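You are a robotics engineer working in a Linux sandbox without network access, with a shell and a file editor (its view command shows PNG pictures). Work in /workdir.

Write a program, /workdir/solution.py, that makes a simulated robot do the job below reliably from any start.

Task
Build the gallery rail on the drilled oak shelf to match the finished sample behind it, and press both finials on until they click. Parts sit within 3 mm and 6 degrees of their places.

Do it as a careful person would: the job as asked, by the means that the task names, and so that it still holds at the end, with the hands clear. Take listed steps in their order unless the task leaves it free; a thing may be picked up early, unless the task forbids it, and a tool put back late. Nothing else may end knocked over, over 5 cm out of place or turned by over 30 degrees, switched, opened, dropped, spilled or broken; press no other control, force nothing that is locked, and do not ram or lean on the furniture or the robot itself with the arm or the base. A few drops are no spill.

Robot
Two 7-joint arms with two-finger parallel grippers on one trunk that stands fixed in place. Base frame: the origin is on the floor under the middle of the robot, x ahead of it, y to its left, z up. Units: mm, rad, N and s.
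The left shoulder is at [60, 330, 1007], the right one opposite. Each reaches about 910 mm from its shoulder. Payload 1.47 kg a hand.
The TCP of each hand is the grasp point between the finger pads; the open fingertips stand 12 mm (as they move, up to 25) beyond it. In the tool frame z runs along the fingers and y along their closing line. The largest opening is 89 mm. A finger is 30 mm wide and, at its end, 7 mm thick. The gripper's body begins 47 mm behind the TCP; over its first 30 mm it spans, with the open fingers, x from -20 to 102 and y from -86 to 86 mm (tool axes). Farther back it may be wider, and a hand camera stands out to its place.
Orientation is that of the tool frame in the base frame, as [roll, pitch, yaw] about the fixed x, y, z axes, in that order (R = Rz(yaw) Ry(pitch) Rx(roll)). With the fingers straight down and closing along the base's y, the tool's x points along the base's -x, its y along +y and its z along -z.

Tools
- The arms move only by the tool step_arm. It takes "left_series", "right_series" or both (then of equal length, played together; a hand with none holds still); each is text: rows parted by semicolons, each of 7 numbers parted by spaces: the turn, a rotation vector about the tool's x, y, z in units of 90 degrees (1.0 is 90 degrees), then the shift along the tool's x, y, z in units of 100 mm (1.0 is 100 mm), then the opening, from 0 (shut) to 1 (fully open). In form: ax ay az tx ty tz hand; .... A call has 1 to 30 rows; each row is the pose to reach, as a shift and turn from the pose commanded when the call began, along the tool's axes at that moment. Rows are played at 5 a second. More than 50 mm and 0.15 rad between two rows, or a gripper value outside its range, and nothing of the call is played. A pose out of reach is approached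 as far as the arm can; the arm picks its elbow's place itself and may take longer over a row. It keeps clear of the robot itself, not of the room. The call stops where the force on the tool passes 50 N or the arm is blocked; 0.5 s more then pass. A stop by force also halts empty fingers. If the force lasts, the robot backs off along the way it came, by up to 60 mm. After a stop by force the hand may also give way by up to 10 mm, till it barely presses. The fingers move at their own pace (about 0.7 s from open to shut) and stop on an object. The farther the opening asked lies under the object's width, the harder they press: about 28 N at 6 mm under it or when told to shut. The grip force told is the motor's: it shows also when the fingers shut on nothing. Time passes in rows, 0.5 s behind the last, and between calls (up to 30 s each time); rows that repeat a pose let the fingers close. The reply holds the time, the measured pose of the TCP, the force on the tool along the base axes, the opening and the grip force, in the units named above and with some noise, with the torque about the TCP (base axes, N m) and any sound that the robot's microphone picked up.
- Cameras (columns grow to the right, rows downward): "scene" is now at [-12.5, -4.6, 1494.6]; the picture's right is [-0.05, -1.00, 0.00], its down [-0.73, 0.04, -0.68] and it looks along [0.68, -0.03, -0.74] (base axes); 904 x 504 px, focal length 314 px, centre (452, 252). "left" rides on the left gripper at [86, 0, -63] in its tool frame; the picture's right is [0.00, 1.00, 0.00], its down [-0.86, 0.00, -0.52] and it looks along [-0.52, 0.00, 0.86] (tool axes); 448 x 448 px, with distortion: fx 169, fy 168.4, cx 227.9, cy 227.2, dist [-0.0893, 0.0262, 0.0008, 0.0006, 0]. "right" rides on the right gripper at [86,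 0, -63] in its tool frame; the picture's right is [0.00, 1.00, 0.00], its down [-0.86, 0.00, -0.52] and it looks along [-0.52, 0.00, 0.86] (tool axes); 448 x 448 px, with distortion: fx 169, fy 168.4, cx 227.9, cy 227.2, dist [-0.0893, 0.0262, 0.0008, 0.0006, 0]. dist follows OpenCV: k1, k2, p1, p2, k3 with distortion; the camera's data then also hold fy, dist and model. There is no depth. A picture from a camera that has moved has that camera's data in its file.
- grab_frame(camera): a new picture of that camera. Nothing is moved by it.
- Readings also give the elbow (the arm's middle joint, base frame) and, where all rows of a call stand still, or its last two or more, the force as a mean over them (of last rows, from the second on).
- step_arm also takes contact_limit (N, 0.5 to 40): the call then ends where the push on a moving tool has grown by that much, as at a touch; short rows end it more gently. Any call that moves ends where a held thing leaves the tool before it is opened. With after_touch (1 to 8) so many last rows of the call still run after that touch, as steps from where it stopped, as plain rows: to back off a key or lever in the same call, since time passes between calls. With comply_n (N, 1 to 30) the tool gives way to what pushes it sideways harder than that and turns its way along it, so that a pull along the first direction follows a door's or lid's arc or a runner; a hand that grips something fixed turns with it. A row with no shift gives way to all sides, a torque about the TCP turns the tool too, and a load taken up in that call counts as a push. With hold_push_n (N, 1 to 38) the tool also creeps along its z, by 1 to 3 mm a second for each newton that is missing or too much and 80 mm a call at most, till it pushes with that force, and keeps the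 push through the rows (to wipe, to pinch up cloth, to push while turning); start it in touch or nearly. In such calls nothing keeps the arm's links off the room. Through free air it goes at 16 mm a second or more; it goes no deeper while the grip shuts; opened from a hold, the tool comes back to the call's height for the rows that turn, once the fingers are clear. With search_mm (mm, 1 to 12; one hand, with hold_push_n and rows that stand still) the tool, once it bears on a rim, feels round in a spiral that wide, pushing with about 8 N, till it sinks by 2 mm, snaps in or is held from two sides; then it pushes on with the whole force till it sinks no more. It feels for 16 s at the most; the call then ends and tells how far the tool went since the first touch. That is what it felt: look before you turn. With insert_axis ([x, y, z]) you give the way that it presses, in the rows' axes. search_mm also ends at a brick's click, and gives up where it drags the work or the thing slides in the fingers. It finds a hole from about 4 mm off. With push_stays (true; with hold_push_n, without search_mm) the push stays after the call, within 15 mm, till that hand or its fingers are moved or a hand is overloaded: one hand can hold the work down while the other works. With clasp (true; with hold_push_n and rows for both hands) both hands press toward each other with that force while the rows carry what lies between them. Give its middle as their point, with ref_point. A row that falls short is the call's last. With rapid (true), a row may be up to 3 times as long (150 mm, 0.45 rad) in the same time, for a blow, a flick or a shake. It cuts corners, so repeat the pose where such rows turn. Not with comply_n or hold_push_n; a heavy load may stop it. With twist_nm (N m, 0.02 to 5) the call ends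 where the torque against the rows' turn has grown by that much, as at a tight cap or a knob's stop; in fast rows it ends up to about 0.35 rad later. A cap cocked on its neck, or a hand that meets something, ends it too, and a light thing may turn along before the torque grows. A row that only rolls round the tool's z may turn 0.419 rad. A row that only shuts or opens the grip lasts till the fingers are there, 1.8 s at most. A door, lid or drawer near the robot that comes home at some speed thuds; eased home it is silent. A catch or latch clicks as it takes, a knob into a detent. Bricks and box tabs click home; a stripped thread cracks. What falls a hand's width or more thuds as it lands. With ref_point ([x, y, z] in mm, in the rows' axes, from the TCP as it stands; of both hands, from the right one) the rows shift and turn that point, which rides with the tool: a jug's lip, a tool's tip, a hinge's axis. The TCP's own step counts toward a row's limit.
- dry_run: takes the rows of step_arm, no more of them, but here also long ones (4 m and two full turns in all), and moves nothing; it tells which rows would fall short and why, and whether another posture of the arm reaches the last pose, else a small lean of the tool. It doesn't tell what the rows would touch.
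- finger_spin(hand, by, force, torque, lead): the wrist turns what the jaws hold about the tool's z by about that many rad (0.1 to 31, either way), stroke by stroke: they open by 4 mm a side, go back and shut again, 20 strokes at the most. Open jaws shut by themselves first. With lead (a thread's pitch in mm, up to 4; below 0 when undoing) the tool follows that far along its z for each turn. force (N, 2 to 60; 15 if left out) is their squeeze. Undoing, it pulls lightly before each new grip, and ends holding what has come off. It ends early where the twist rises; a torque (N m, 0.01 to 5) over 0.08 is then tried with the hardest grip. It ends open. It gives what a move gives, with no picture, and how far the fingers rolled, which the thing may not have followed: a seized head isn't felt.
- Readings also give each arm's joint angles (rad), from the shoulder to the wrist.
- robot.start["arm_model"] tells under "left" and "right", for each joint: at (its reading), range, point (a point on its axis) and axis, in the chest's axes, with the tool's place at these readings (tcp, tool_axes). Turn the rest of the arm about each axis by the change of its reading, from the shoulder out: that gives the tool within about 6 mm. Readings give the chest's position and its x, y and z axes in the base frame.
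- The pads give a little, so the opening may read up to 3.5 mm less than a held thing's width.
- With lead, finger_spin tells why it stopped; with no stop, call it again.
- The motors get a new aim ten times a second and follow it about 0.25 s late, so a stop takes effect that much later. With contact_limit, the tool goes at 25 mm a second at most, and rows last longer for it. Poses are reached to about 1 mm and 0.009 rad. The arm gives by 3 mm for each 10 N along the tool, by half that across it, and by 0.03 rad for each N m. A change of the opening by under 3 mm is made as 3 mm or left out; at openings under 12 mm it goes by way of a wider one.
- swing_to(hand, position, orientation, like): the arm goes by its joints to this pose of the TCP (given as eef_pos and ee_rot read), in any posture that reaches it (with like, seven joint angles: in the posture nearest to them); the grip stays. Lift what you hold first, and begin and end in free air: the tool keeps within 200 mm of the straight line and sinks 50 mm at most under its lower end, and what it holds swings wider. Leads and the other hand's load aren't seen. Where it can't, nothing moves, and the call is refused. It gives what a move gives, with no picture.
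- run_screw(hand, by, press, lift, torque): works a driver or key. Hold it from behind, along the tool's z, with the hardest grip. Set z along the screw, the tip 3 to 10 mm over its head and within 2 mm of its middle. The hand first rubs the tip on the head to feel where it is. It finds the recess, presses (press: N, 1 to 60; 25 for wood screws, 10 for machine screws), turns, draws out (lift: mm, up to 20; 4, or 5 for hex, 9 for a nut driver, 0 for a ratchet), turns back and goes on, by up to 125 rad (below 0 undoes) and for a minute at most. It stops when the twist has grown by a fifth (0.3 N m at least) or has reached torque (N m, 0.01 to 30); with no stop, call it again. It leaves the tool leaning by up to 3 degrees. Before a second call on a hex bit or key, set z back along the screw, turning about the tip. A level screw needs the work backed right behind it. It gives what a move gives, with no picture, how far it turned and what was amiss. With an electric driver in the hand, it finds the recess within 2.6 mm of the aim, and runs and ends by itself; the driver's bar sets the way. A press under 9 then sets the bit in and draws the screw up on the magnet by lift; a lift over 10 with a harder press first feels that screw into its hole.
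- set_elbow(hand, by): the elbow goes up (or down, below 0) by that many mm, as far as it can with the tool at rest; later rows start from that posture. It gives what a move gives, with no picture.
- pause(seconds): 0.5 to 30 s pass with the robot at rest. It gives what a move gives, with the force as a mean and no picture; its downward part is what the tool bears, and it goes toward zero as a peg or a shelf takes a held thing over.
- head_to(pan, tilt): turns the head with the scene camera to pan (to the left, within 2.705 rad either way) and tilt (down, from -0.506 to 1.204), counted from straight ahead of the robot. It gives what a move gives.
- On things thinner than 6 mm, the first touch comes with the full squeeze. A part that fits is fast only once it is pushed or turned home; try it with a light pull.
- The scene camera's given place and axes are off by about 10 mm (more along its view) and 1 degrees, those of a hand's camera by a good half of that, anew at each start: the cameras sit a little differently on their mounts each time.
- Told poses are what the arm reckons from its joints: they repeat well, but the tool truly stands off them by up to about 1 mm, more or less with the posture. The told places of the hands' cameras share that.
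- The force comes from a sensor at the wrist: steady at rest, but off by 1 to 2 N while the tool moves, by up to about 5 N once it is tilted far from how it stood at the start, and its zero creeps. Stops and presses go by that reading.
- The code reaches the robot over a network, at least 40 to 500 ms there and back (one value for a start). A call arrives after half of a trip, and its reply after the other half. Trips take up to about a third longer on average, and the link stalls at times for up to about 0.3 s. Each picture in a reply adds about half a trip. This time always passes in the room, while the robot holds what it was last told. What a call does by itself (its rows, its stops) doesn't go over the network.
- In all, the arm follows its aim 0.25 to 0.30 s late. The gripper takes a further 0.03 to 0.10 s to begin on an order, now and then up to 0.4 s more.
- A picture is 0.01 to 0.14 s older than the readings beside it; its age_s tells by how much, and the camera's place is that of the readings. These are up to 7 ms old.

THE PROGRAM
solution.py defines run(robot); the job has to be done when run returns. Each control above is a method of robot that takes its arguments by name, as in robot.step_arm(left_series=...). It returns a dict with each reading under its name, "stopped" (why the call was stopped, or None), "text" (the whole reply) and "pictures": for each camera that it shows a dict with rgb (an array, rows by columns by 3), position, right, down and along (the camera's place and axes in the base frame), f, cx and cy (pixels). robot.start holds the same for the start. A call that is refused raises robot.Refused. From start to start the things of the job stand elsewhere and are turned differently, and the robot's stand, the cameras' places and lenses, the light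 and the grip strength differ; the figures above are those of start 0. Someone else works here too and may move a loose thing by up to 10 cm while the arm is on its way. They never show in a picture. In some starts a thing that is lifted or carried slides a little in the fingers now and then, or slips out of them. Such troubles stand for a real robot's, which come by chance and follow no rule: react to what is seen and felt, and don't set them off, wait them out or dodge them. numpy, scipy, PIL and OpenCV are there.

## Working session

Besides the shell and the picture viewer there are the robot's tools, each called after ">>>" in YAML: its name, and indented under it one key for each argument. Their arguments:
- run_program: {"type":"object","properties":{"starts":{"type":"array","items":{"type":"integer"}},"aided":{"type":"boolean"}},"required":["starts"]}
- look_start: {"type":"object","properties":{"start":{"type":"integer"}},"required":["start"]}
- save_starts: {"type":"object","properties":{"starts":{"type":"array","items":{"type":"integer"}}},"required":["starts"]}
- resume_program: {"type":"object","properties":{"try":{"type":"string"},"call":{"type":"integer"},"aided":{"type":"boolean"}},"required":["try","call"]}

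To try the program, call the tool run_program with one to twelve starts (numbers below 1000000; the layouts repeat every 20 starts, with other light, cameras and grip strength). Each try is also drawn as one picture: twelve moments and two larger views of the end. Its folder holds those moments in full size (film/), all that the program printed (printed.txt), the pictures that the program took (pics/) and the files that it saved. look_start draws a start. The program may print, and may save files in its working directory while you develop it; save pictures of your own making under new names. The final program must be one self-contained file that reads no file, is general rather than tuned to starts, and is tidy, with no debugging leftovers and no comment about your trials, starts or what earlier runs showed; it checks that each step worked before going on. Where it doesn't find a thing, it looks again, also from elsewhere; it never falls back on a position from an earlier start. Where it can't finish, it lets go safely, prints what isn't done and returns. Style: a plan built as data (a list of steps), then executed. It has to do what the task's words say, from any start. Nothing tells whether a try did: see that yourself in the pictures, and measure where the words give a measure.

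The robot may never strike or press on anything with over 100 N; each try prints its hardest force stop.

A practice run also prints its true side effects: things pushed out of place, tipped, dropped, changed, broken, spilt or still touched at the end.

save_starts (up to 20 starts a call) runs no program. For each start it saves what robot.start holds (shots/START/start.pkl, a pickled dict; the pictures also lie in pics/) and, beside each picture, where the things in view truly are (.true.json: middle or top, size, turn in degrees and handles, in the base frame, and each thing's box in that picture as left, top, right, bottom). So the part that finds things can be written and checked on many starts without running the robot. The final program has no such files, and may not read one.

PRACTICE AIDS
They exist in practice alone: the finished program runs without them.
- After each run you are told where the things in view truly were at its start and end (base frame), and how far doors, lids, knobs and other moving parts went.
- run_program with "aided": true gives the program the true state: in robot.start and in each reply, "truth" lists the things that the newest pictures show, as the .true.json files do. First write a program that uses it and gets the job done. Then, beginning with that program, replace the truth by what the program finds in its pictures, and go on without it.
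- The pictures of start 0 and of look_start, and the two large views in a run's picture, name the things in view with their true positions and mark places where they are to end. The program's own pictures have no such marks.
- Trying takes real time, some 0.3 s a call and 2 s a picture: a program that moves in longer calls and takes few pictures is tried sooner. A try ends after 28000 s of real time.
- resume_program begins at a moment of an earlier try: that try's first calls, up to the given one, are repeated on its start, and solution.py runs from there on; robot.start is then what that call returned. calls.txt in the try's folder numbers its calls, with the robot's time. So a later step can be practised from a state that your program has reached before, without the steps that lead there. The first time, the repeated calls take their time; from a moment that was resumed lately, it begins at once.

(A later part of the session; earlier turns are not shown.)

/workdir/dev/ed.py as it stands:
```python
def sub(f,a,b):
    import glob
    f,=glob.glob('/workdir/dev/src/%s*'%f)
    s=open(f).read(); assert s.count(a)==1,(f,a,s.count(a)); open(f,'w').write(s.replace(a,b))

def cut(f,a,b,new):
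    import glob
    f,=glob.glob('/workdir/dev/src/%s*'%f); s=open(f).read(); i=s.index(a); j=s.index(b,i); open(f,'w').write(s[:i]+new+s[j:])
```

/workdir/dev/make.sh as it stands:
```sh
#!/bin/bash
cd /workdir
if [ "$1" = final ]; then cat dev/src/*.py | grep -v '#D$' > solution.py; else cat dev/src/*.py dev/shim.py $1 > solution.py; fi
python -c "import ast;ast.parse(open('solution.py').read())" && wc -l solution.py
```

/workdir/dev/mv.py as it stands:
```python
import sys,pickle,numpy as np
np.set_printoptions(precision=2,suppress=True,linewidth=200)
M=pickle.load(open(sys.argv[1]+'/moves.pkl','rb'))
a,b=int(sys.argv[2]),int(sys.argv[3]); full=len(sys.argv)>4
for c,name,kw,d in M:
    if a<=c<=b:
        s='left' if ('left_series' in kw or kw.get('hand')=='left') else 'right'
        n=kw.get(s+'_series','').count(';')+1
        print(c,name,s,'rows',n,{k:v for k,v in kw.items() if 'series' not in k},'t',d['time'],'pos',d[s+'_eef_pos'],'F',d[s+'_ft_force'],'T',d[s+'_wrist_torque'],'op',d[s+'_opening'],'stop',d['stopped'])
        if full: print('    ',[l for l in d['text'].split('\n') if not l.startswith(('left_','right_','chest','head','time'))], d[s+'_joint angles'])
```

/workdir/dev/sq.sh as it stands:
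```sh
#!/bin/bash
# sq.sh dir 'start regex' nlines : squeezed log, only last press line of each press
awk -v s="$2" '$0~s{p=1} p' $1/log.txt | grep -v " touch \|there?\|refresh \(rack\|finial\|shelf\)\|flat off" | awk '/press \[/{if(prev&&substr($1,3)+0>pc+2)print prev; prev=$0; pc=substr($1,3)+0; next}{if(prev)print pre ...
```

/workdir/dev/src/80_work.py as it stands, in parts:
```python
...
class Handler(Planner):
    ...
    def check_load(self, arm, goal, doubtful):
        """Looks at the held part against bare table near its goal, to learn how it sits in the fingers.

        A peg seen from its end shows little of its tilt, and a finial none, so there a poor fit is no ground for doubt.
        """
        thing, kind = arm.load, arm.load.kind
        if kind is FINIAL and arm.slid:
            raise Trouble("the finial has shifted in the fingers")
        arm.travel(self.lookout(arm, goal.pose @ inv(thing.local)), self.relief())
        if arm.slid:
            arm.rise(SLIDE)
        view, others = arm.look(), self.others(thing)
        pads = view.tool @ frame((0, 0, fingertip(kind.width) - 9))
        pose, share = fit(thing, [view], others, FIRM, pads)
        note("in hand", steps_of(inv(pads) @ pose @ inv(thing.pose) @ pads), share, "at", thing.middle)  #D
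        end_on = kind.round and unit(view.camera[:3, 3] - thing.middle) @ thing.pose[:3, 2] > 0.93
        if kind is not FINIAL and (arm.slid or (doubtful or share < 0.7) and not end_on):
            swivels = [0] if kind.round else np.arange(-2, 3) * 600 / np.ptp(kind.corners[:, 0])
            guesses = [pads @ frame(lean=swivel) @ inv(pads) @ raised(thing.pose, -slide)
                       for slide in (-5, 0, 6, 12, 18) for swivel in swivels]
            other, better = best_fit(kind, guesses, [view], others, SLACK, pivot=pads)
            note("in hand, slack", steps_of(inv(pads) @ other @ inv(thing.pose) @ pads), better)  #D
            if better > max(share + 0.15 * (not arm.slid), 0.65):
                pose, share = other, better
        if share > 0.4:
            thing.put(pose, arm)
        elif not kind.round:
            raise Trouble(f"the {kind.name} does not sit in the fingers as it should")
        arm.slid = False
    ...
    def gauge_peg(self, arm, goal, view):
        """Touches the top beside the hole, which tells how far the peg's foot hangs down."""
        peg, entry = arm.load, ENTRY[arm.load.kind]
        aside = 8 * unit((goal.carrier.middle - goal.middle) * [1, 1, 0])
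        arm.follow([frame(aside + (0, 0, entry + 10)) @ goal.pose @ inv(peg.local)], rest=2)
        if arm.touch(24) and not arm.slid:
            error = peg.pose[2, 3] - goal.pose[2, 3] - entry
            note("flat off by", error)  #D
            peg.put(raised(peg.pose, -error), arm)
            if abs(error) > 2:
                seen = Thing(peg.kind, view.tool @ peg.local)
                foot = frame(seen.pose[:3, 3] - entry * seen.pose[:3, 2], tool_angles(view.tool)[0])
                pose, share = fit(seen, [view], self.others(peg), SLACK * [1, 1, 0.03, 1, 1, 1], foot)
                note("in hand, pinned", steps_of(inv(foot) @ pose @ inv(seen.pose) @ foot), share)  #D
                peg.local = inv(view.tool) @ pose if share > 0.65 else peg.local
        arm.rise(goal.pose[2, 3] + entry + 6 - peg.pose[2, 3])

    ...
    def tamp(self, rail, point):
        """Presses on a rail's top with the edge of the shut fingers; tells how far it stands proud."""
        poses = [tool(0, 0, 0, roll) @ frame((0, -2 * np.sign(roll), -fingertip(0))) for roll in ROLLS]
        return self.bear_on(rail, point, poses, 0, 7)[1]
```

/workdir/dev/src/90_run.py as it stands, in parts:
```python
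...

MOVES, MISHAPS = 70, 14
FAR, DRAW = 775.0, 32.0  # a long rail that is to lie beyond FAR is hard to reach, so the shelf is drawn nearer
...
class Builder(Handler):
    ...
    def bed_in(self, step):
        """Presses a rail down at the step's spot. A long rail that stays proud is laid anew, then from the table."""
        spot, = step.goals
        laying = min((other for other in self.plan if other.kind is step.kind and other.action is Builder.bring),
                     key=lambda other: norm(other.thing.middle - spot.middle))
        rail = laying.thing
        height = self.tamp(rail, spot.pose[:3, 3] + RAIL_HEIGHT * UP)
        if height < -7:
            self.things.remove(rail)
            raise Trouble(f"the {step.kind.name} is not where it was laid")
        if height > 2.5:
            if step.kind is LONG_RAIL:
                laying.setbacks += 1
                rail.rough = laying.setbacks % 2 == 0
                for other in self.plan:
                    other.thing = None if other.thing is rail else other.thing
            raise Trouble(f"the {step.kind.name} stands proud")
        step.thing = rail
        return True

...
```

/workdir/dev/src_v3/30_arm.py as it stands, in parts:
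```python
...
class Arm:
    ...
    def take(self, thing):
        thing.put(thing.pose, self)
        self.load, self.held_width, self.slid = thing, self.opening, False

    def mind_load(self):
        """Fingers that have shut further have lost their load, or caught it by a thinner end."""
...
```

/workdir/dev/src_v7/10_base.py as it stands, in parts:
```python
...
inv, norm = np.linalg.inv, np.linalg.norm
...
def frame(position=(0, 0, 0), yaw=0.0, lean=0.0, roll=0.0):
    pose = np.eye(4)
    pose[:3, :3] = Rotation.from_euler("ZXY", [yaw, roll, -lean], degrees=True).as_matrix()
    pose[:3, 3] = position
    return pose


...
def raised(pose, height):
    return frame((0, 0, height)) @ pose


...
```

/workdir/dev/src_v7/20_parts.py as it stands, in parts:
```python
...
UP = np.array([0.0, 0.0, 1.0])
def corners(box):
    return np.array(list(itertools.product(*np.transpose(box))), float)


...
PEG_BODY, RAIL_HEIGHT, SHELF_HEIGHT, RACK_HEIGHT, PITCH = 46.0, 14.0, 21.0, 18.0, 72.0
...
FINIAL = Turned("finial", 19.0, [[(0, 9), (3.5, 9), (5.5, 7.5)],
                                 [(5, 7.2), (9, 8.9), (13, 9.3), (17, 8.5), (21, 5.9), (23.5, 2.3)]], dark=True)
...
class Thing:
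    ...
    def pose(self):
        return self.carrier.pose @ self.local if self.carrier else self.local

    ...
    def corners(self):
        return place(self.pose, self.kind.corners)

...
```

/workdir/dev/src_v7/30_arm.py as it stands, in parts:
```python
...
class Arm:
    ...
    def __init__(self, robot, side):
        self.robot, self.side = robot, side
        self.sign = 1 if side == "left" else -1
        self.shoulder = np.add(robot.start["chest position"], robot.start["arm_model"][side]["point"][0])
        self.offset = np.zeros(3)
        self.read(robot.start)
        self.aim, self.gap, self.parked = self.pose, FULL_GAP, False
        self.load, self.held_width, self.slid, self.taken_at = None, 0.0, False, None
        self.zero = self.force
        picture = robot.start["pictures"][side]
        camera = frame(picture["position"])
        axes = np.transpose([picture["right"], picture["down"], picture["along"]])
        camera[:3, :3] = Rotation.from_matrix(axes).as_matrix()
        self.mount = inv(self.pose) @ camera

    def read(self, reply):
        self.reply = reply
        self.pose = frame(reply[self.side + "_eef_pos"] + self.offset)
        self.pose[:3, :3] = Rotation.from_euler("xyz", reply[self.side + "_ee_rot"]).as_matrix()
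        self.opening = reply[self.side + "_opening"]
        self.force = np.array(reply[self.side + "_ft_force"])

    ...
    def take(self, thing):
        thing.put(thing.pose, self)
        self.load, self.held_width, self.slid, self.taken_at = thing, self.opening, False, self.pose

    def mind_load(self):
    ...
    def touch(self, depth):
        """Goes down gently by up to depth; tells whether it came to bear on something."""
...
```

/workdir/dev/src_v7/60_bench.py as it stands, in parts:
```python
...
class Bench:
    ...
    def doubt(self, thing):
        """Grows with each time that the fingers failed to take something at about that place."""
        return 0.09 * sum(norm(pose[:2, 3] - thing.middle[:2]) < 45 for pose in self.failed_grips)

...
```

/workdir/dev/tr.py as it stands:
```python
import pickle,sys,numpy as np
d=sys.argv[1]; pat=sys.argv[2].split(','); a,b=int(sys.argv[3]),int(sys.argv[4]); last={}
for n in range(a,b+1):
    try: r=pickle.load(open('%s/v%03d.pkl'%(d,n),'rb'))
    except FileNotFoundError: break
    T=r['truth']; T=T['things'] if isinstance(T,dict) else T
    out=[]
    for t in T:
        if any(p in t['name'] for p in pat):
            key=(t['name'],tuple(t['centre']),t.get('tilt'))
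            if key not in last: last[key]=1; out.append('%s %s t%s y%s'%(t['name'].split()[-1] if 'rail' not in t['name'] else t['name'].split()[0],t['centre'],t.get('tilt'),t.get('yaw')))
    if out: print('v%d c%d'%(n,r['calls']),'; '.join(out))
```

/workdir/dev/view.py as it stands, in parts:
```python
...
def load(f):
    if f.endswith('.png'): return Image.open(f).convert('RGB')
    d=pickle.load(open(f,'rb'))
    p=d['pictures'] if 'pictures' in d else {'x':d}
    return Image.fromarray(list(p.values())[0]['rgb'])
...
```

```bash
cd /workdir; python dev/tr.py runs/035_start243 'short top' 70 76 | cut -c1-220; echo; python dev/tr.py runs/035_start263 'short top' 70 80 | cut -c1-220; echo; python dev/tr.py runs/035_start260 'short top' 68 78 | cut -c1-220; echo;  dev/sq.sh runs/035_start266 'c1[89][0-9] .*=====' 50 150
```

```text
v70 c348 short [739.0, -263.0, 747.0] t0 y-91.0; short [763.0, -344.0, 747.0] t0 y-60.0
v72 c361 short [561.0, -131.0, 763.0] t1 y-21.0
v73 c371 short [561.0, -121.0, 757.0] t10 y-58.0

v70 c371 short [739.0, -263.0, 747.0] t0 y-91.0; short [763.0, -344.0, 747.0] t0 y-60.0
v72 c385 short [675.0, -367.0, 747.0] t0 y-59.0

v68 c385 short [755.0, -305.0, 747.0] t0 y-81.0; short [716.0, -395.0, 747.0] t0 y-108.0
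v70 c399 short [770.0, -279.0, 747.0] t0 y-79.0
```

```bash
cd /workdir; awk '/c1[5-9][0-9] /{p=1} p' runs/035_start266/log.txt | sed 's/  */ /g; s/\[ /[/g' | cut -c1-150 | head -75; python dev/tr.py runs/035_start266 'spindle,shelf' 38 56 | cut -c1-220
```

```text
[c153 v41 t323] in hand [0.18 -0.05 0.16 -0.03 -0.13 -0.01] 0.94 at [647.32 64.95 815.17]
[c153 v41 t323] in hand, slack [3.94 -0.07 -3.5 -0.19 -1.44 -0.01] 0.92
[c155 v42 t325] refresh shelf [-0.3 -0.01 0.31 0.07 0.07 -0.01] 0.99
[c162 v42 t338] put [0. 0.] from [0.03 -0.35 13.95 0.11 -0.09 -0.04]
[c167 v43 t347] in hand [0.03 -0.05 0.02 -0.04 -0.13 -0.02] 0.92 at [646.64 52.35 815.1 ]
[c167 v43 t347] in hand, slack [3.69 -0.25 -3.82 -0.39 -1.17 -0.02] 0.92
[c169 v44 t349] refresh shelf [-0.03 -0.35 0.09 -0.03 0.07 0.01] 0.99
[c175 v44 t361] put [1. 1.73] from [-1.15 1.37 14.45 -0.11 -0.03 0.16]
[c177 v44 t367] touch -17.80 [-0.7 0.6 3.2] [-0.05, 0.04, -0.05]
[c177 v44 t367] put at [-1.03 1.86 -3.28 0.14 -0.1 0.21] 12.90
[c182 v44 t373] put [-2. 0.] from [-0.53 -1.57 14.15 -0.04 0.05 0.15]
[c184 v44 t378] touch -17.60 [-0.8 0.7 2.8] [-0.05, 0.1, -0.06]
[c184 v44 t378] put at [-0.65 -1.4 -3.41 0.05 -0.03 0.15] 12.20
[c186 v44 t380] put [1. -1.73] from [1.62 0.47 13.45 -0.11 -0.03 0.11]
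[c188 v44 t386] touch -16.50 [-1. 0.6 3. ] [-0.03, 0.12, -0.06]
[c188 v44 t386] put at [0.93 0.9 -3.02 0.05 -0.03 0.15] 12.20
[c191 v45 t389] in hand [0.04 -0.21 0.04 -0.05 -0.41 -0.02] 0.87 at [646.7 52.25 797. ]
[c193 v46 t392] refresh shelf [-0.02 -0.02 0.06 0.03 -0.06 0.03] 0.99
[c199 v46 t404] put [3.6 0. ] from [1.12 3.15 13.91 -0.06 -0.14 0.13]
[c201 v46 t410] touch -17.10 [-1. 0.8 3.9] [-0.02, 0.12, -0.05]
[c201 v46 t410] put at [1.35 3.41 -3.16 0.03 -0.22 0.13] 12.20
[c203 v46 t412] put [2.55 2.55] from [-1.28 2.9 13.61 -0.12 -0.22 0.08]
[c205 v46 t418] touch -16.80 [-1.3 0.7 3.9] [0.02, 0.08, -0.04]
[c205 v46 t418] put at [-1.23 3.92 -3.15 0.03 -0.22 0.13] 12.20
[c210 v46 t423] put [0. 3.6] from [-3.41 1.12 14.31 -0.12 -0.22 0.08]
[c212 v46 t429] touch -17.80 [-0.8 0.4 3.6] [-0.02, 0.07, -0.05]
[c212 v46 t429] put at [-2.83 1.47 -3.45 -0.04 -0.3 0.08] 12.20
[c214 v46 t430] put [-2.55 2.55] from [-3.31 -1.53 13.81 -0.06 -0.14 0.02]
[c216 v46 t437] touch -21.20 [-0.1 -0.9 1.2] [-0.1, 0.1, -0.08]
[c221 v47 t442] in hand [0.72 0.42 0.61 -0.02 0.16 0.01] 0.21 at [646.2 52.74 815.63]
[c221 v47 t442] in hand, slack [-3.94 0.76 7.17 -0.35 -6.4 0. ] 0.91
[c223 v48 t445] refresh shelf [-9.84 2.47 0.41 0.07 0.05 1.01] 0.99
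[c228 v48 t455] put [-3.6 0. ] from [-1.59 -3.51 14.28 0.13 0.06 0.02]
[c233 v49 t466] in hand [0. 0.12 0.09 0.01 -0.22 0.01] 0.93 at [636.41 -112.8 804.46]
[c233 v49 t466] in hand, slack [-0.5 0.31 1.15 0.06 -0.57 0.01] 0.92
[c235 v50 t470] refresh shelf [-0.19 -0.15 0.16 -0. 0.02 0.03] 0.99
[c240 v50 t480] put [-2.55 -2.55] from [1.13 -3.14 13.32 0.1 0.1 0.16]
[c245 v51 t491] in hand [0.07 -0.16 0.12 0.03 -0.07 0.02] 0.97 at [637.24 -101.26 803.84]
[c245 v51 t491] in hand, slack [2.14 -0.06 -2.24 0.01 -0.49 0. ] 0.96
[c247 v52 t495] refresh shelf [0.08 0.31 -0.02 0.06 -0.03 0.03] 0.99
[c252 v52 t506] put [-0. -3.6] from [3.25 -0.97 14.01 0.08 -0.16 -0.07]
[c257 v53 t516] in hand [0.04 -0.06 0.1 0.03 -0.15 0.02] 0.93 at [636.51 -112.93 804.32]
[c257 v53 t516] in hand, slack [-0.63 -0.02 1. 0.17 -0.17 0.01] 0.94
[c259 v54 t520] refresh shelf [-0.16 -0.1 0.15 0.09 0.01 -0.01] 0.99
[c265 v54 t532] put [2.55 -2.55] from [3.34 1.29 14.03 -0.13 0.21 -0.09]
[c267 v54 t538] TROUBLE the spindle would not go onto its place
[c270 v55 t544] in hand [0.03 0.16 0.07 -0.01 -0.02 0. ] 0.93 at [771.52 349.37 802.85]
[c270 v55 t544] in hand, slack [-0.38 0.13 0.67 -0.01 -0.08 0. ] 0.93
[c272 v56 t547] refresh rack [-0.52 -0.21 -0. -0.03 0.03 0.02] 1.00
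[c278 v56 t558] put [0. 0.] from [0.04 -0.12 13.71 0.28 0.05 -0.34]
[c283 v57 t568] in hand [0.06 -0.06 0.11 -0.01 0.02 -0.01] 0.89 at [771.69 349.25 803.89]
[c283 v57 t568] in hand, slack [2.08 -0.02 -2.41 -0.09 -0.2 -0.01] 0.92
[c285 v58 t571] refresh rack [0.35 0.04 0.02 0.01 -0. 0.04] 1.00
[c290 v58 t581] put [2. 0.] from [1.63 -0.32 13.5 -0.12 -0.03 -0.05]
[c295 v59 t590] in hand [-0.05 0.05 0.05 0.01 -0.03 0. ] 0.92 at [771.55 348.84 803.68]
[c295 v59 t590] in hand, slack [-0.93 0.08 1.19 0.07 0.01 0.01] 0.92
[c297 v60 t593] refresh rack [-0.23 -0.02 0.11 0.02 0.03 0.02] 1.00
[c305 v60 t607] put [-1. 1.73] from [-1.28 1.78 14.52 -0.18 -0.04 -0.1 ]
[c310 v61 t616] in hand [-0.02 -0.18 0.08 -0.01 0. -0.01] 0.90 at [771.9 349.14 803.85]
[c310 v61 t616] in hand, slack [-4. -0.12 4.96 0.27 0.4 0.01] 0.94
[c312 v62 t619] refresh rack [0.13 -0.08 0.16 -0.01 0.03 -0.04] 1.00
[c317 v62 t629] put [-1. -1.73] from [-0.99 -1.47 13.84 -0.12 0.03 0.15]
[c322 v63 t638] in hand [-0. -0. 0.02 -0.01 0.09 -0.01] 0.90 at [772.17 349.52 804.55]
[c322 v63 t638] in hand, slack [-0.19 0.02 0.17 0.02 0.15 -0. ] 0.94
[c324 v64 t641] refresh rack [-0.06 0.3 -0.12 -0.03 0.01 -0.05] 1.00
[c330 v64 t653] put [0. 0.] from [-0.1 0.19 14.41 -0.06 -0.13 -0.01]
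[c335 v65 t662] in hand [-0.06 -0.1 -0.03 -0.01 0.03 -0.01] 0.93 at [771.94 349.1 804.46]
[c335 v65 t662] in hand, slack [2.6 -0.13 -3.35 -0.16 -0.23 -0.01] 0.97
[c337 v66 t665] refresh rack [-0.12 -0.1 -0.01 0.02 0.01 0.07] 1.00
[c343 v66 t677] put [1. 1.73] from [1.05 2.14 13.95 -0.16 -0.16 -0.02]
[c348 v67 t686] in hand [0.08 0.18 0.14 0. -0.06 0. ] 0.90 at [771.86 349.26 804.82]
[c348 v67 t686] in hand, slack [-6.92 0.15 8.99 0.32 0.41 0.02] 0.91
[c350 v68 t689] refresh rack [0.25 -0. 0.02 -0.01 -0.01 -0.03] 1.00
[c355 v68 t699] put [-2. 0.] from [-2.19 0.3 14.14 0.22 0.09 -0.21]
[c360 v69 t709] in hand [-0.06 -0.03 -0.1 0.01 0.06 0. ] 0.91 at [771.59 349.08 804.29]
v38 c139 shelf [745.0, 40.0, 751.0] t0 y-90.0; spindle [676.0, 421.0, 781.0] t0 y-90.0; spindle [676.0, 385.0, 781.0] t0 y-90.0; spindle [676.0, 349.0, 781.0] t0 y-90.0; spindle [676.0, 313.0, 781.0] t0 y-90.0; spindle [
v39 c141 spindle [681.0, 76.0, 841.0] t11 y-159.0
v40 c153 spindle [646.0, 65.0, 832.0] t11 y-158.0
v41 c155 spindle [681.0, 77.0, 842.0] t11 y-158.0
v42 c167 spindle [645.0, 52.0, 833.0] t11 y-158.0
v43 c169 spindle [680.0, 77.0, 837.0] t13 y-158.0
v44 c191 spindle [644.0, 53.0, 809.0] t12 y-157.0
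v45 c193 spindle [680.0, 77.0, 837.0] t12 y-157.0
v46 c221 shelf [736.0, 43.0, 751.0] t0 y-89.0; spindle [641.0, 53.0, 828.0] t5 y-156.0; spindle [674.0, 6.0, 784.0] t0 y-164.0
v47 c223 spindle [679.0, 77.0, 845.0] t12 y-156.0
v48 c233 spindle [633.0, -112.0, 825.0] t12 y-154.0
v49 c235 spindle [670.0, 79.0, 845.0] t12 y-155.0
v50 c245 spindle [634.0, -101.0, 825.0] t12 y-154.0
v51 c247 spindle [669.0, 79.0, 845.0] t12 y-154.0
v53 c259 spindle [670.0, 79.0, 846.0] t12 y-154.0
v54 c270 spindle [770.0, 346.0, 826.0] t12 y-85.0
v55 c272 spindle [722.0, 346.0, 844.0] t12 y-85.0
```

```bash
cd /workdir; awk '/=====/{n++} n>=3' runs/035_start266/log.txt | sed 's/  */ /g; s/\[ /[/g' | cut -c1-170 | head -22; python dev/tr.py runs/035_start266 'spindle' 35 39 | cut -c1-420;  grep -n "TROUBLE\|=====" runs/035_start266/log.txt | cut -c1-100 | head -20
```

```text
[c513 v98 t986] ===== stand a spindle 1.67 left [598.76 331.61 748.33] [49.36 -22.01 0. ] grip [-23.35 -0. 41.73] 29.00 -> [798.63 -136.03 784.78] [-9.02 68.04 -0.05]
[c515 v99 t994] refresh spindle [0.71 0.49 -0.78 -0.01 0.01 0.28] 0.93
[c520 v99 t1002] gripped 12.90 [0.4 0.2 1.2] [-0.25 -0.51 0.46 -0.03 -0.18 -0.16]
[c524 v100 t1013] in hand [0.54 -0.38 0.37 -0.09 -0.16 -0.23] 0.87 at [739.74 -183.67 787.5 ]
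[c526 v101 t1016] refresh shelf [-0.19 0.63 -0.25 0. 0.02 0.01] 0.99
[c530 v101 t1024] touch -11.00 [-0.3 0.7 3.1] [-0.03, 0.11, -0.3]
[c530 v101 t1024] flat off by -1.04
[c534 v101 t1028] put [0. 0.] from [-0.02 -0.24 14.15 -0.04 0.01 0.09]
[c536 v101 t1033] touch -13.90 [-0.8 0.4 3.1] [-0.02, 0.09, -0.26]
[c536 v101 t1033] put at [0.16 -0.32 0.3 -0.05 -0.11 0.08] 12.20
[c540 v102 t1038] there? spindle [798.46 -135.41 761.78] [1.78]
[c540 v102 t1038] ===== stand a spindle 0.76 left [723.89 384.82 781.71] [69.87 27. -0. ] grip [-3.89 -10.68 55.31] 29.00 -> [738.47 -136.43 784.74] [-39.01 27.04 -0.05]
[c542 v103 t1045] refresh rack [-0.16 0.11 0.12 -0.1 0.07 0.07] 0.99
[c547 v103 t1053] gripped 12.90 [0.1 0.3 1.4] [0.3 0.11 -0.16 -0.16 -0.3 0.14]
[c550 v104 t1061] in hand [-0.1 0.02 -0. -0.11 -0.3 -0.06] 0.86 at [691.13 -184.09 785.94]
[c552 v105 t1064] refresh shelf [0.66 -0.27 0.3 0.03 -0.03 0.02] 1.00
[c556 v105 t1071] touch -9.50 [-0.9 0.6 3. ] [-0.07, 0.09, -0.07]
[c556 v105 t1071] flat off by -0.02
[c558 v105 t1073] put [0. 0.] from [0.05 -0.31 13.68 -0.04 0.04 -0.1 ]
[c560 v105 t1079] touch -13.80 [-0.6 0.5 2.8] [-0.05, 0.1, -0.08]
[c560 v105 t1079] put at [0.01 0.15 -0.11 0.02 0.03 -0.1 ] 12.90
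[c564 v106 t1084] there? spindle [739.12 -136.72 761.74] [1.65]
v35 c112 spindle [676.0, 421.0, 781.0] t0 y-90.0; spindle [676.0, 385.0, 781.0] t0 y-90.0; spindle [676.0, 349.0, 781.0] t0 y-90.0; spindle [676.0, 313.0, 781.0] t0 y-90.0; spindle [724.0, 421.0, 781.0] t0 y-90.0; spindle [724.0, 385.0, 781.0] t0 y-90.0; spindle [681.0, 77.0, 841.0] t12 y-159.0; spindle [683.0, 4.0, 784.0] t0 y-169.0
v36 c125 spindle [645.0, 53.0, 833.0] t12 y-159.0
v37 c127 spindle [683.0, 76.0, 846.0] t11 y-159.0
v38 c139 spindle [647.0, 64.0, 838.0] t11 y-159.0
v39 c141 spindle [681.0, 76.0, 841.0] t11 y-159.0
22:[c60 v27 t117] ===== stand a spindle 2.20 left [723.92 313.24 781.72] [49.91 12.   -0.  ] grip [-
33:[c87 v31 t186] ===== stand a spindle 2.19 left [723.73 349.06 781.72] [49.9 12.  -0. ] grip [-3.3
97:[c267 v54 t538] TROUBLE the spindle would not go onto its place
192:[c513 v98 t986] ===== stand a spindle 1.67 left [598.76 331.61 748.33] [ 49.36 -22.01   0.  ] gr
203:[c540 v102 t1038] ===== stand a spindle 0.76 left [723.89 384.82 781.71] [69.87 27.   -0.  ] gri
214:[c564 v106 t1084] ===== stand a post 0.34 left [675.8  456.98 788.71] [-50.06  20.    -0.  ] gri
235:[c608 v110 t1154] ===== stand a spindle 0.13 left [675.97 312.99 781.72] [49.91 12.   -0.  ] gri
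246:[c634 v114 t1200] ===== stand a spindle 0.12 left [676.23 348.86 781.72] [49.93 12.   -0.  ] gri
257:[c659 v118 t1242] ===== stand a spindle 0.11 left [675.86 385.07 781.72] [49.91 12.   -0.  ] gri
268:[c684 v122 t1284] ===== stand a spindle 0.00 left [676.07 420.73 781.71] [ 9.91 12.   -0.  ] gri
279:[c710 v126 t1326] ===== stand a spindle 0.10 left [724.17 421.15 781.71] [59.9 12.  -0. ] grip [
290:[c735 v130 t1366] ===== stand a post 0.00 left [724.05 456.96 788.71] [ 9.9 12.  -0. ] grip [-5.
302:[c762 v134 t1409] ===== lay a short rail 0.08 right [ 769.31 -212.5   748.24] [ 3.77 15.03  0.01
304:[c766 v135 t1417] TROUBLE the short rail is not where it was
324:[c796 v147 t1468] ===== lay a short rail 0.03 right [ 752.79 -292.23  747.63] [-0.65 15.03  0.  
332:[c816 v150 t1502] ===== lay a short rail 2.78 right [ 686.16 -365.89  747.94] [137.46  15.01  -0
340:[c835 v153 t1538] ===== lay a short rail 0.12 left [754.59 -28.69 768.66] [ 1.06 15.04 -0.05] gr
349:[c858 v156 t1580] ===== lay the long rail 0.25 left [570.92 -10.81 748.01] [-95.1    0.14   0.02
371:[c905 v159 t1658] ===== set a finial on its post 0.17 right [ 644.03 -253.41  752.67] [ 9.46 10.
396:[c952 v163 t1727] ===== set a finial on its post 0.57 left [ 562.63 -300.78  753.53] [-48.05  28
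```

```bash
cd /workdir; sed -n 33,48p runs/035_start266/log.txt | sed 's/  */ /g; s/\[ /[/g' | cut -c1-170;  python dev/tr.py runs/035_start266 'spindle' 32 35 | sed 's/spindle \[[0-9. ,]*781.0\] t0 y-90.0; //g' | cut -c1-420; sed -n 120,191p runs/035_start266/log.txt | grep -v "there?" | sed 's/  */ /g; s/\[ /[/g' | cut -c1-130 | tail -32; python dev/mv.py runs/035_start266 92 108 | cut -c1-170
```

```text
[c87 v31 t186] ===== stand a spindle 2.19 left [723.73 349.06 781.72] [49.9 12. -0. ] grip [-3.35 -3.99 57.5 ] 29.00 -> [683.25 75.98 784.51] [-20.09 12.04 -0.05]
[c89 v32 t211] refresh rack [0.44 -0.01 -0.13 -0.05 0.09 -0. ] 0.99
[c94 v32 t219] gripped 12.90 [0. -0.1 0. ] [0.01 -0.11 -0.29 0.1 -0.08 -0. ]
[c97 v33 t224] in hand [-0.15 -0.33 -0.08 0.03 -0.07 0. ] 0.67 at [634.73 63.37 785.33]
[c97 v33 t224] in hand, slack [-4.87 -0.57 21.16 0.66 -10.75 0.02] 0.88
[c99 v34 t228] refresh shelf [-0.58 0.05 -0.09 0.02 0.1 -0.02] 0.99
[c105 v34 t239] put [0. 0.] from [-0.12 0.04 13.7 -0.06 -0.04 0.1 ]
[c110 v35 t249] in hand [0.12 0.07 0.13 -0.01 -0.14 0. ] 0.91 at [634.8 52.84 804.05]
[c110 v35 t249] in hand, slack [3.62 0.05 -3.25 -0.18 -1.26 -0.01] 0.91
[c112 v36 t251] refresh shelf [0.43 0.06 0.03 0.07 -0. 0.05] 0.99
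[c120 v36 t265] put [2. 0.] from [0.6 2.23 14.22 0.17 -0.03 -0.12]
[c125 v37 t274] in hand [0.13 0.05 0.06 0.02 0.02 0.01] 0.92 at [646.91 53.02 815.53]
[c125 v37 t274] in hand, slack [-3.47 -0.29 3.72 -0.15 1.09 -0.01] 0.92
[c127 v38 t276] refresh shelf [-0.14 -0.09 0.09 -0.02 0.03 -0.11] 0.99
[c134 v38 t289] put [-1. 1.73] from [-2.18 -0.46 13.63 -0.27 0.07 -0.07]
[c139 v39 t298] in hand [-0.04 -0.03 -0.08 -0.05 0.02 -0.02] 0.93 at [647.06 64.19 816. ]
v32 c97 spindle [635.0, 64.0, 784.0] t0 y-160.0; spindle [683.0, 4.0, 784.0] t0 y-169.0
v33 c99 spindle [682.0, 75.0, 846.0] t11 y-159.0
v34 c110 spindle [635.0, 52.0, 826.0] t11 y-159.0
v35 c112 spindle [681.0, 77.0, 841.0] t12 y-159.0
[c399 v76 t780] refresh rack [-0.01 -0.11 -0.01 -0.03 0.03 -0.06] 1.00
[c405 v76 t792] put [0. 3.6] from [0.35 3.58 14. -0.22 0.05 -0.05]
[c410 v77 t801] in hand [0. 0.05 0.03 0.01 -0.03 0.01] 0.93 at [771.75 349.28 804.48]
[c410 v77 t801] in hand, slack [-0.25 0.09 0.36 0.06 -0.02 0.01] 0.93
[c412 v78 t804] refresh rack [0.07 0.12 -0.02 -0.01 0.02 0.05] 1.00
[c417 v78 t814] put [-2.55 2.55] from [-2.32 2.91 14.34 0.16 0.08 -0. ]
[c422 v79 t823] in hand [-0.02 -0.07 0.01 0.02 0.04 0.01] 0.93 at [771.87 348.48 804.93]
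[c422 v79 t823] in hand, slack [-0.33 -0.01 0.37 0.12 0.09 0. ] 0.93
[c424 v80 t826] refresh rack [-0.01 -0.15 0.12 -0.01 -0. -0.04] 1.00
[c431 v80 t839] put [-3.6 0. ] from [-3.61 0.32 14.63 -0.08 -0.17 -0. ]
[c436 v81 t848] in hand [0. 0.02 0.03 -0.02 0.01 -0.01] 0.91 at [771.86 349.17 804.4 ]
[c436 v81 t848] in hand, slack [2.36 0.03 -2.95 0.02 -0.17 0. ] 0.94
[c438 v82 t851] refresh rack [0.12 0.1 0.21 0.03 0.02 0.01] 1.00
[c445 v82 t863] put [-2.55 -2.55] from [-2.59 -2.26 14.21 0.09 0.02 0.09]
[c450 v83 t873] in hand [0.02 0.1 0.1 0. -0.08 0. ] 0.93 at [772.1 349.16 803.99]
[c450 v83 t873] in hand, slack [-3.81 0.1 4.97 0.2 0.16 0.01] 0.92
[c452 v84 t875] refresh rack [-0.13 0.13 0.13 0.04 0.02 0. ] 1.00
[c462 v84 t891] put [-0. -3.6] from [0.22 -3.93 14.31 -0.13 -0.04 -0.15]
[c467 v85 t900] in hand [-0.05 -0.12 0.02 0.01 0.01 0. ] 0.93 at [771.39 349.18 803.82]
[c467 v85 t900] in hand, slack [-6.87 -0.12 8.56 0.28 0.49 0.01] 0.94
[c469 v86 t903] refresh rack [0.03 0.06 -0.1 0.01 0.01 0.01] 1.00
[c475 v86 t915] put [2.55 -2.55] from [2.56 -2.77 14.22 -0.07 0.17 0.06]
[c505 v95 t968] refresh shelf [0.15 -0.5 0.13 0. -0.09 0.01] 0.98
[c505 v95 t968] refresh rack [-0.09 -0.33 0.24 -0.25 -0.08 -0.09] 0.98
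[c505 v95 t968] refresh long rail [0.25 0.27 0.18 -0.12 0. 0.07] 0.98
[c505 v95 t968] refresh short rail [-0.18 0.52 0.58 0.01 0.02 -0.17] 0.97
[c505 v95 t968] refresh short rail [0.09 -0.13 -0.27 0.01 -0.01 -0.01] 0.99
[c505 v95 t968] refresh finial [0.1 -0.55 -0.49 -0. -0.01 -1.62] 0.95
[c505 v95 t968] refresh finial [0.35 -0.53 -0.1 0. 0. -1.21] 0.99
[c513 v98 t986] fit 0.91 [-1. 0. -0. 748.33]
[c513 v98 t986] lead spindle 0.97 [597.64 330.61 740.58 50.49 0. ] -> 1.00 [598.76 331.61 748.33] [-1. 0. -0.] 
[c513 v98 t986] FOUND spindle [598.76 331.61 748.33] None
92 step_arm left rows 1 {} t 215.2 pos [720.7, 344.5, 844.2] F [0.0, -0.3, -0.2] T [0.06, -0.01, -0.02] op 28.7 stop None
93 step_arm left rows 6 {'contact_limit': 6} t 217.1 pos [720.7, 345.1, 816.6] F [0.0, -0.2, 0.0] T [0.04, -0.01, -0.02] op 28.7 stop None
94 step_arm left rows 4 {} t 218.8 pos [720.7, 345.1, 816.5] F [0.0, -0.1, 0.0] T [0.03, -0.01, -0.02] op 12.9 stop None
95 step_arm left rows 2 {} t 220.0 pos [720.6, 345.0, 830.7] F [0.4, 0.2, -0.1] T [-0.02, 0.06, -0.02] op 12.9 stop None
96 step_arm left rows 18 {} t 224.3 pos [629.8, 65.4, 820.1] F [0.1, 0.1, -0.2] T [0.0, 0.02, -0.02] op 12.9 stop None
98 step_arm left rows 10 {} t 227.5 pos [671.2, 79.7, 879.2] F [0.2, 0.4, 0.2] T [-0.03, 0.06, -0.05] op 12.9 stop None
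100 step_arm left rows 3 {} t 229.1 pos [671.2, 79.7, 879.2] F [0.4, 0.4, 0.2] T [-0.04, 0.07, -0.05] op 12.9 stop None
101 step_arm left rows 3 {} t 230.4 pos [679.0, 76.2, 859.6] F [0.3, 0.3, 0.3] T [-0.02, 0.07, -0.05] op 12.9 stop None
102 step_arm left rows 25 {'contact_limit': 2} t 236.1 pos [678.4, 76.1, 834.4] F [0.2, 0.5, 0.2] T [-0.04, 0.05, -0.06] op 12.9 stop None
103 step_arm left rows 1 {} t 237.0 pos [679.3, 76.2, 857.3] F [0.4, 0.2, 0.0] T [0.0, 0.08, -0.04] op 12.9 stop None
104 step_arm left rows 1 {} t 238.1 pos [672.1, 80.0, 853.0] F [0.3, 0.2, 0.5] T [0.0, 0.08, -0.04] op 12.9 stop None
105 step_arm left rows 2 {} t 239.2 pos [671.6, 80.3, 853.5] F [-0.1, 0.3, -0.1] T [-0.02, 0.0, -0.03] op 12.9 stop None
106 step_arm left rows 22 {'contact_limit': 2} t 244.3 pos [671.9, 80.3, 832.3] F [0.3, 0.8, 0.6] T [-0.07, 0.09, -0.06] op 12.9 stop None
107 step_arm left rows 1 {} t 245.3 pos [671.3, 80.4, 855.8] F [0.4, 0.3, 0.0] T [-0.02, 0.06, -0.04] op 12.9 stop None
108 step_arm left rows 8 {} t 247.8 pos [623.6, 56.0, 841.8] F [0.4, 0.6, 0.2] T [-0.06, 0.07, -0.06] op 12.9 stop None
```

```bash
cd /workdir; cat dev/held.py | head -30; python - <<'E'
import pickle,cv2,numpy as np
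ims=[]
for n in (32,34):
    r=pickle.load(open('/workdir/runs/035_start266/v%03d.pkl'%n,'rb'))
    p=list(r['pictures'].values())[0]['rgb']
    ims.append(cv2.resize(p[150:330,140:320],None,fx=3,fy=3,interpolation=cv2.INTER_CUBIC))
cv2.imwrite('/workdir/dev/v.png',np.hstack(ims)[...,::-1])
E
```

```text
import pickle,sys,numpy as np
np.set_printoptions(precision=1,suppress=True,linewidth=200)
for n in map(int,sys.argv[2:]):
    r=pickle.load(open(sys.argv[1]+'/v%03d.pkl'%n,'rb'))
    T=r['truth']; T=T['things'] if isinstance(T,dict) else T
    s=list(r['pictures'])[0]; p=r['state'][s+'_eef_pos']
    t=min([t for t in T if 'shelf' not in t['name']],key=lambda t:np.linalg.norm(np.array(t['centre'])-p))
    print(n,s,p,r['state'][s+'_opening'],t['name'],t['centre'],{k:v for k,v in t.items() if k in('tilt','yaw')},np.array(t['centre'])-p)
```

View /workdir/dev/v.png

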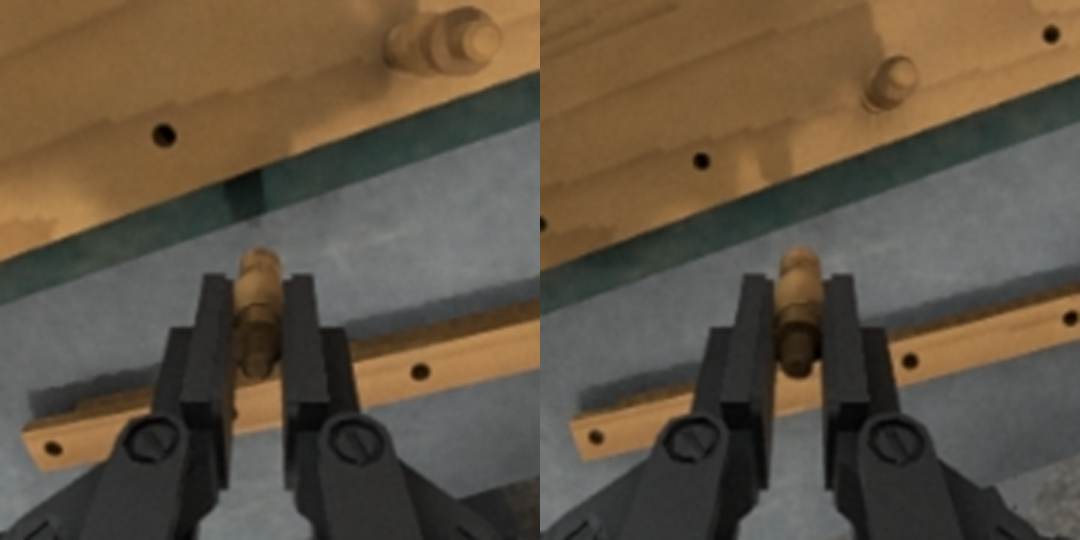

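```bash
cd /workdir; cat > /tmp/e.py <<'E'
exec(open('dev/ed.py').read())
sub('30','''        self.load, self.held_width, self.slid, self.taken_at = None, 0.0, False, None
''','''        self.load, self.held_width, self.slid = None, 0.0, False
        self.taken_at = self.first_hold = None
''')
sub('30','''        self.load, self.held_width, self.slid, self.taken_at = thing, self.opening, False, self.pose
''','''        self.load, self.held_width, self.slid = thing, self.opening, False
        self.taken_at, self.first_hold = self.pose, thing.local
''')
sub('80','''        A peg seen from its end shows little of its tilt, and a finial none, so there a poor fit is no ground for doubt.
''','''        A peg shows little of its tilt and slide, and a finial none, so there a poor fit is no ground for doubt.
''')
sub('80','''        if kind is not FINIAL and (arm.slid or (doubtful or share < 0.7) and not end_on):
            swivels = [0] if kind.round else np.arange(-2, 3) * 600 / np.ptp(kind.corners[:, 0])
            guesses = [pads @ frame(lean=swivel) @ inv(pads) @ raised(thing.pose, -slide)
                       for slide in (-5, 0, 6, 12, 18) for swivel in swivels]
''','''        if kind is not FINIAL and (arm.slid or doubtful and not end_on or share < 0.7 and not kind.round):
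            slides = [0] if kind.round and not arm.slid else (-5, 0, 6, 12, 18)
            swivels = [0] if kind.round else np.arange(-2, 3) * 600 / np.ptp(kind.corners[:, 0])
            guesses = [pads @ frame(lean=swivel) @ inv(pads) @ raised(thing.pose, -slide)
                       for slide in slides for swivel in swivels]
''')
sub('80','''        if arm.touch(24) and not arm.slid:
            error = peg.pose[2, 3] - goal.pose[2, 3] - entry
''','''        if arm.touch(40) and not arm.slid:
            error, at_first = (arm.pose @ [peg.local, arm.first_hold])[:, 2, 3] - goal.pose[2, 3] - entry
            if abs(error) > 2 > abs(at_first):
                peg.local, error = arm.first_hold, at_first
''')
sub('90','''        height = self.tamp(rail, spot.pose[:3, 3] + RAIL_HEIGHT * UP)
        if height < -7:''','''        for _ in range(2):
            height = self.tamp(rail, spot.pose[:3, 3] + RAIL_HEIGHT * UP)
            if height < PROUD:
                break
        if height < -7:''')
sub('90','''        if height > 2.5:''','''        if height >= PROUD:''')
sub('90','''MOVES, MISHAPS = 70, 14''','''MOVES, MISHAPS, PROUD = 70, 14, 2.5''')
E
python /tmp/e.py; dev/make.sh
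```

```text
2004 solution.py
```

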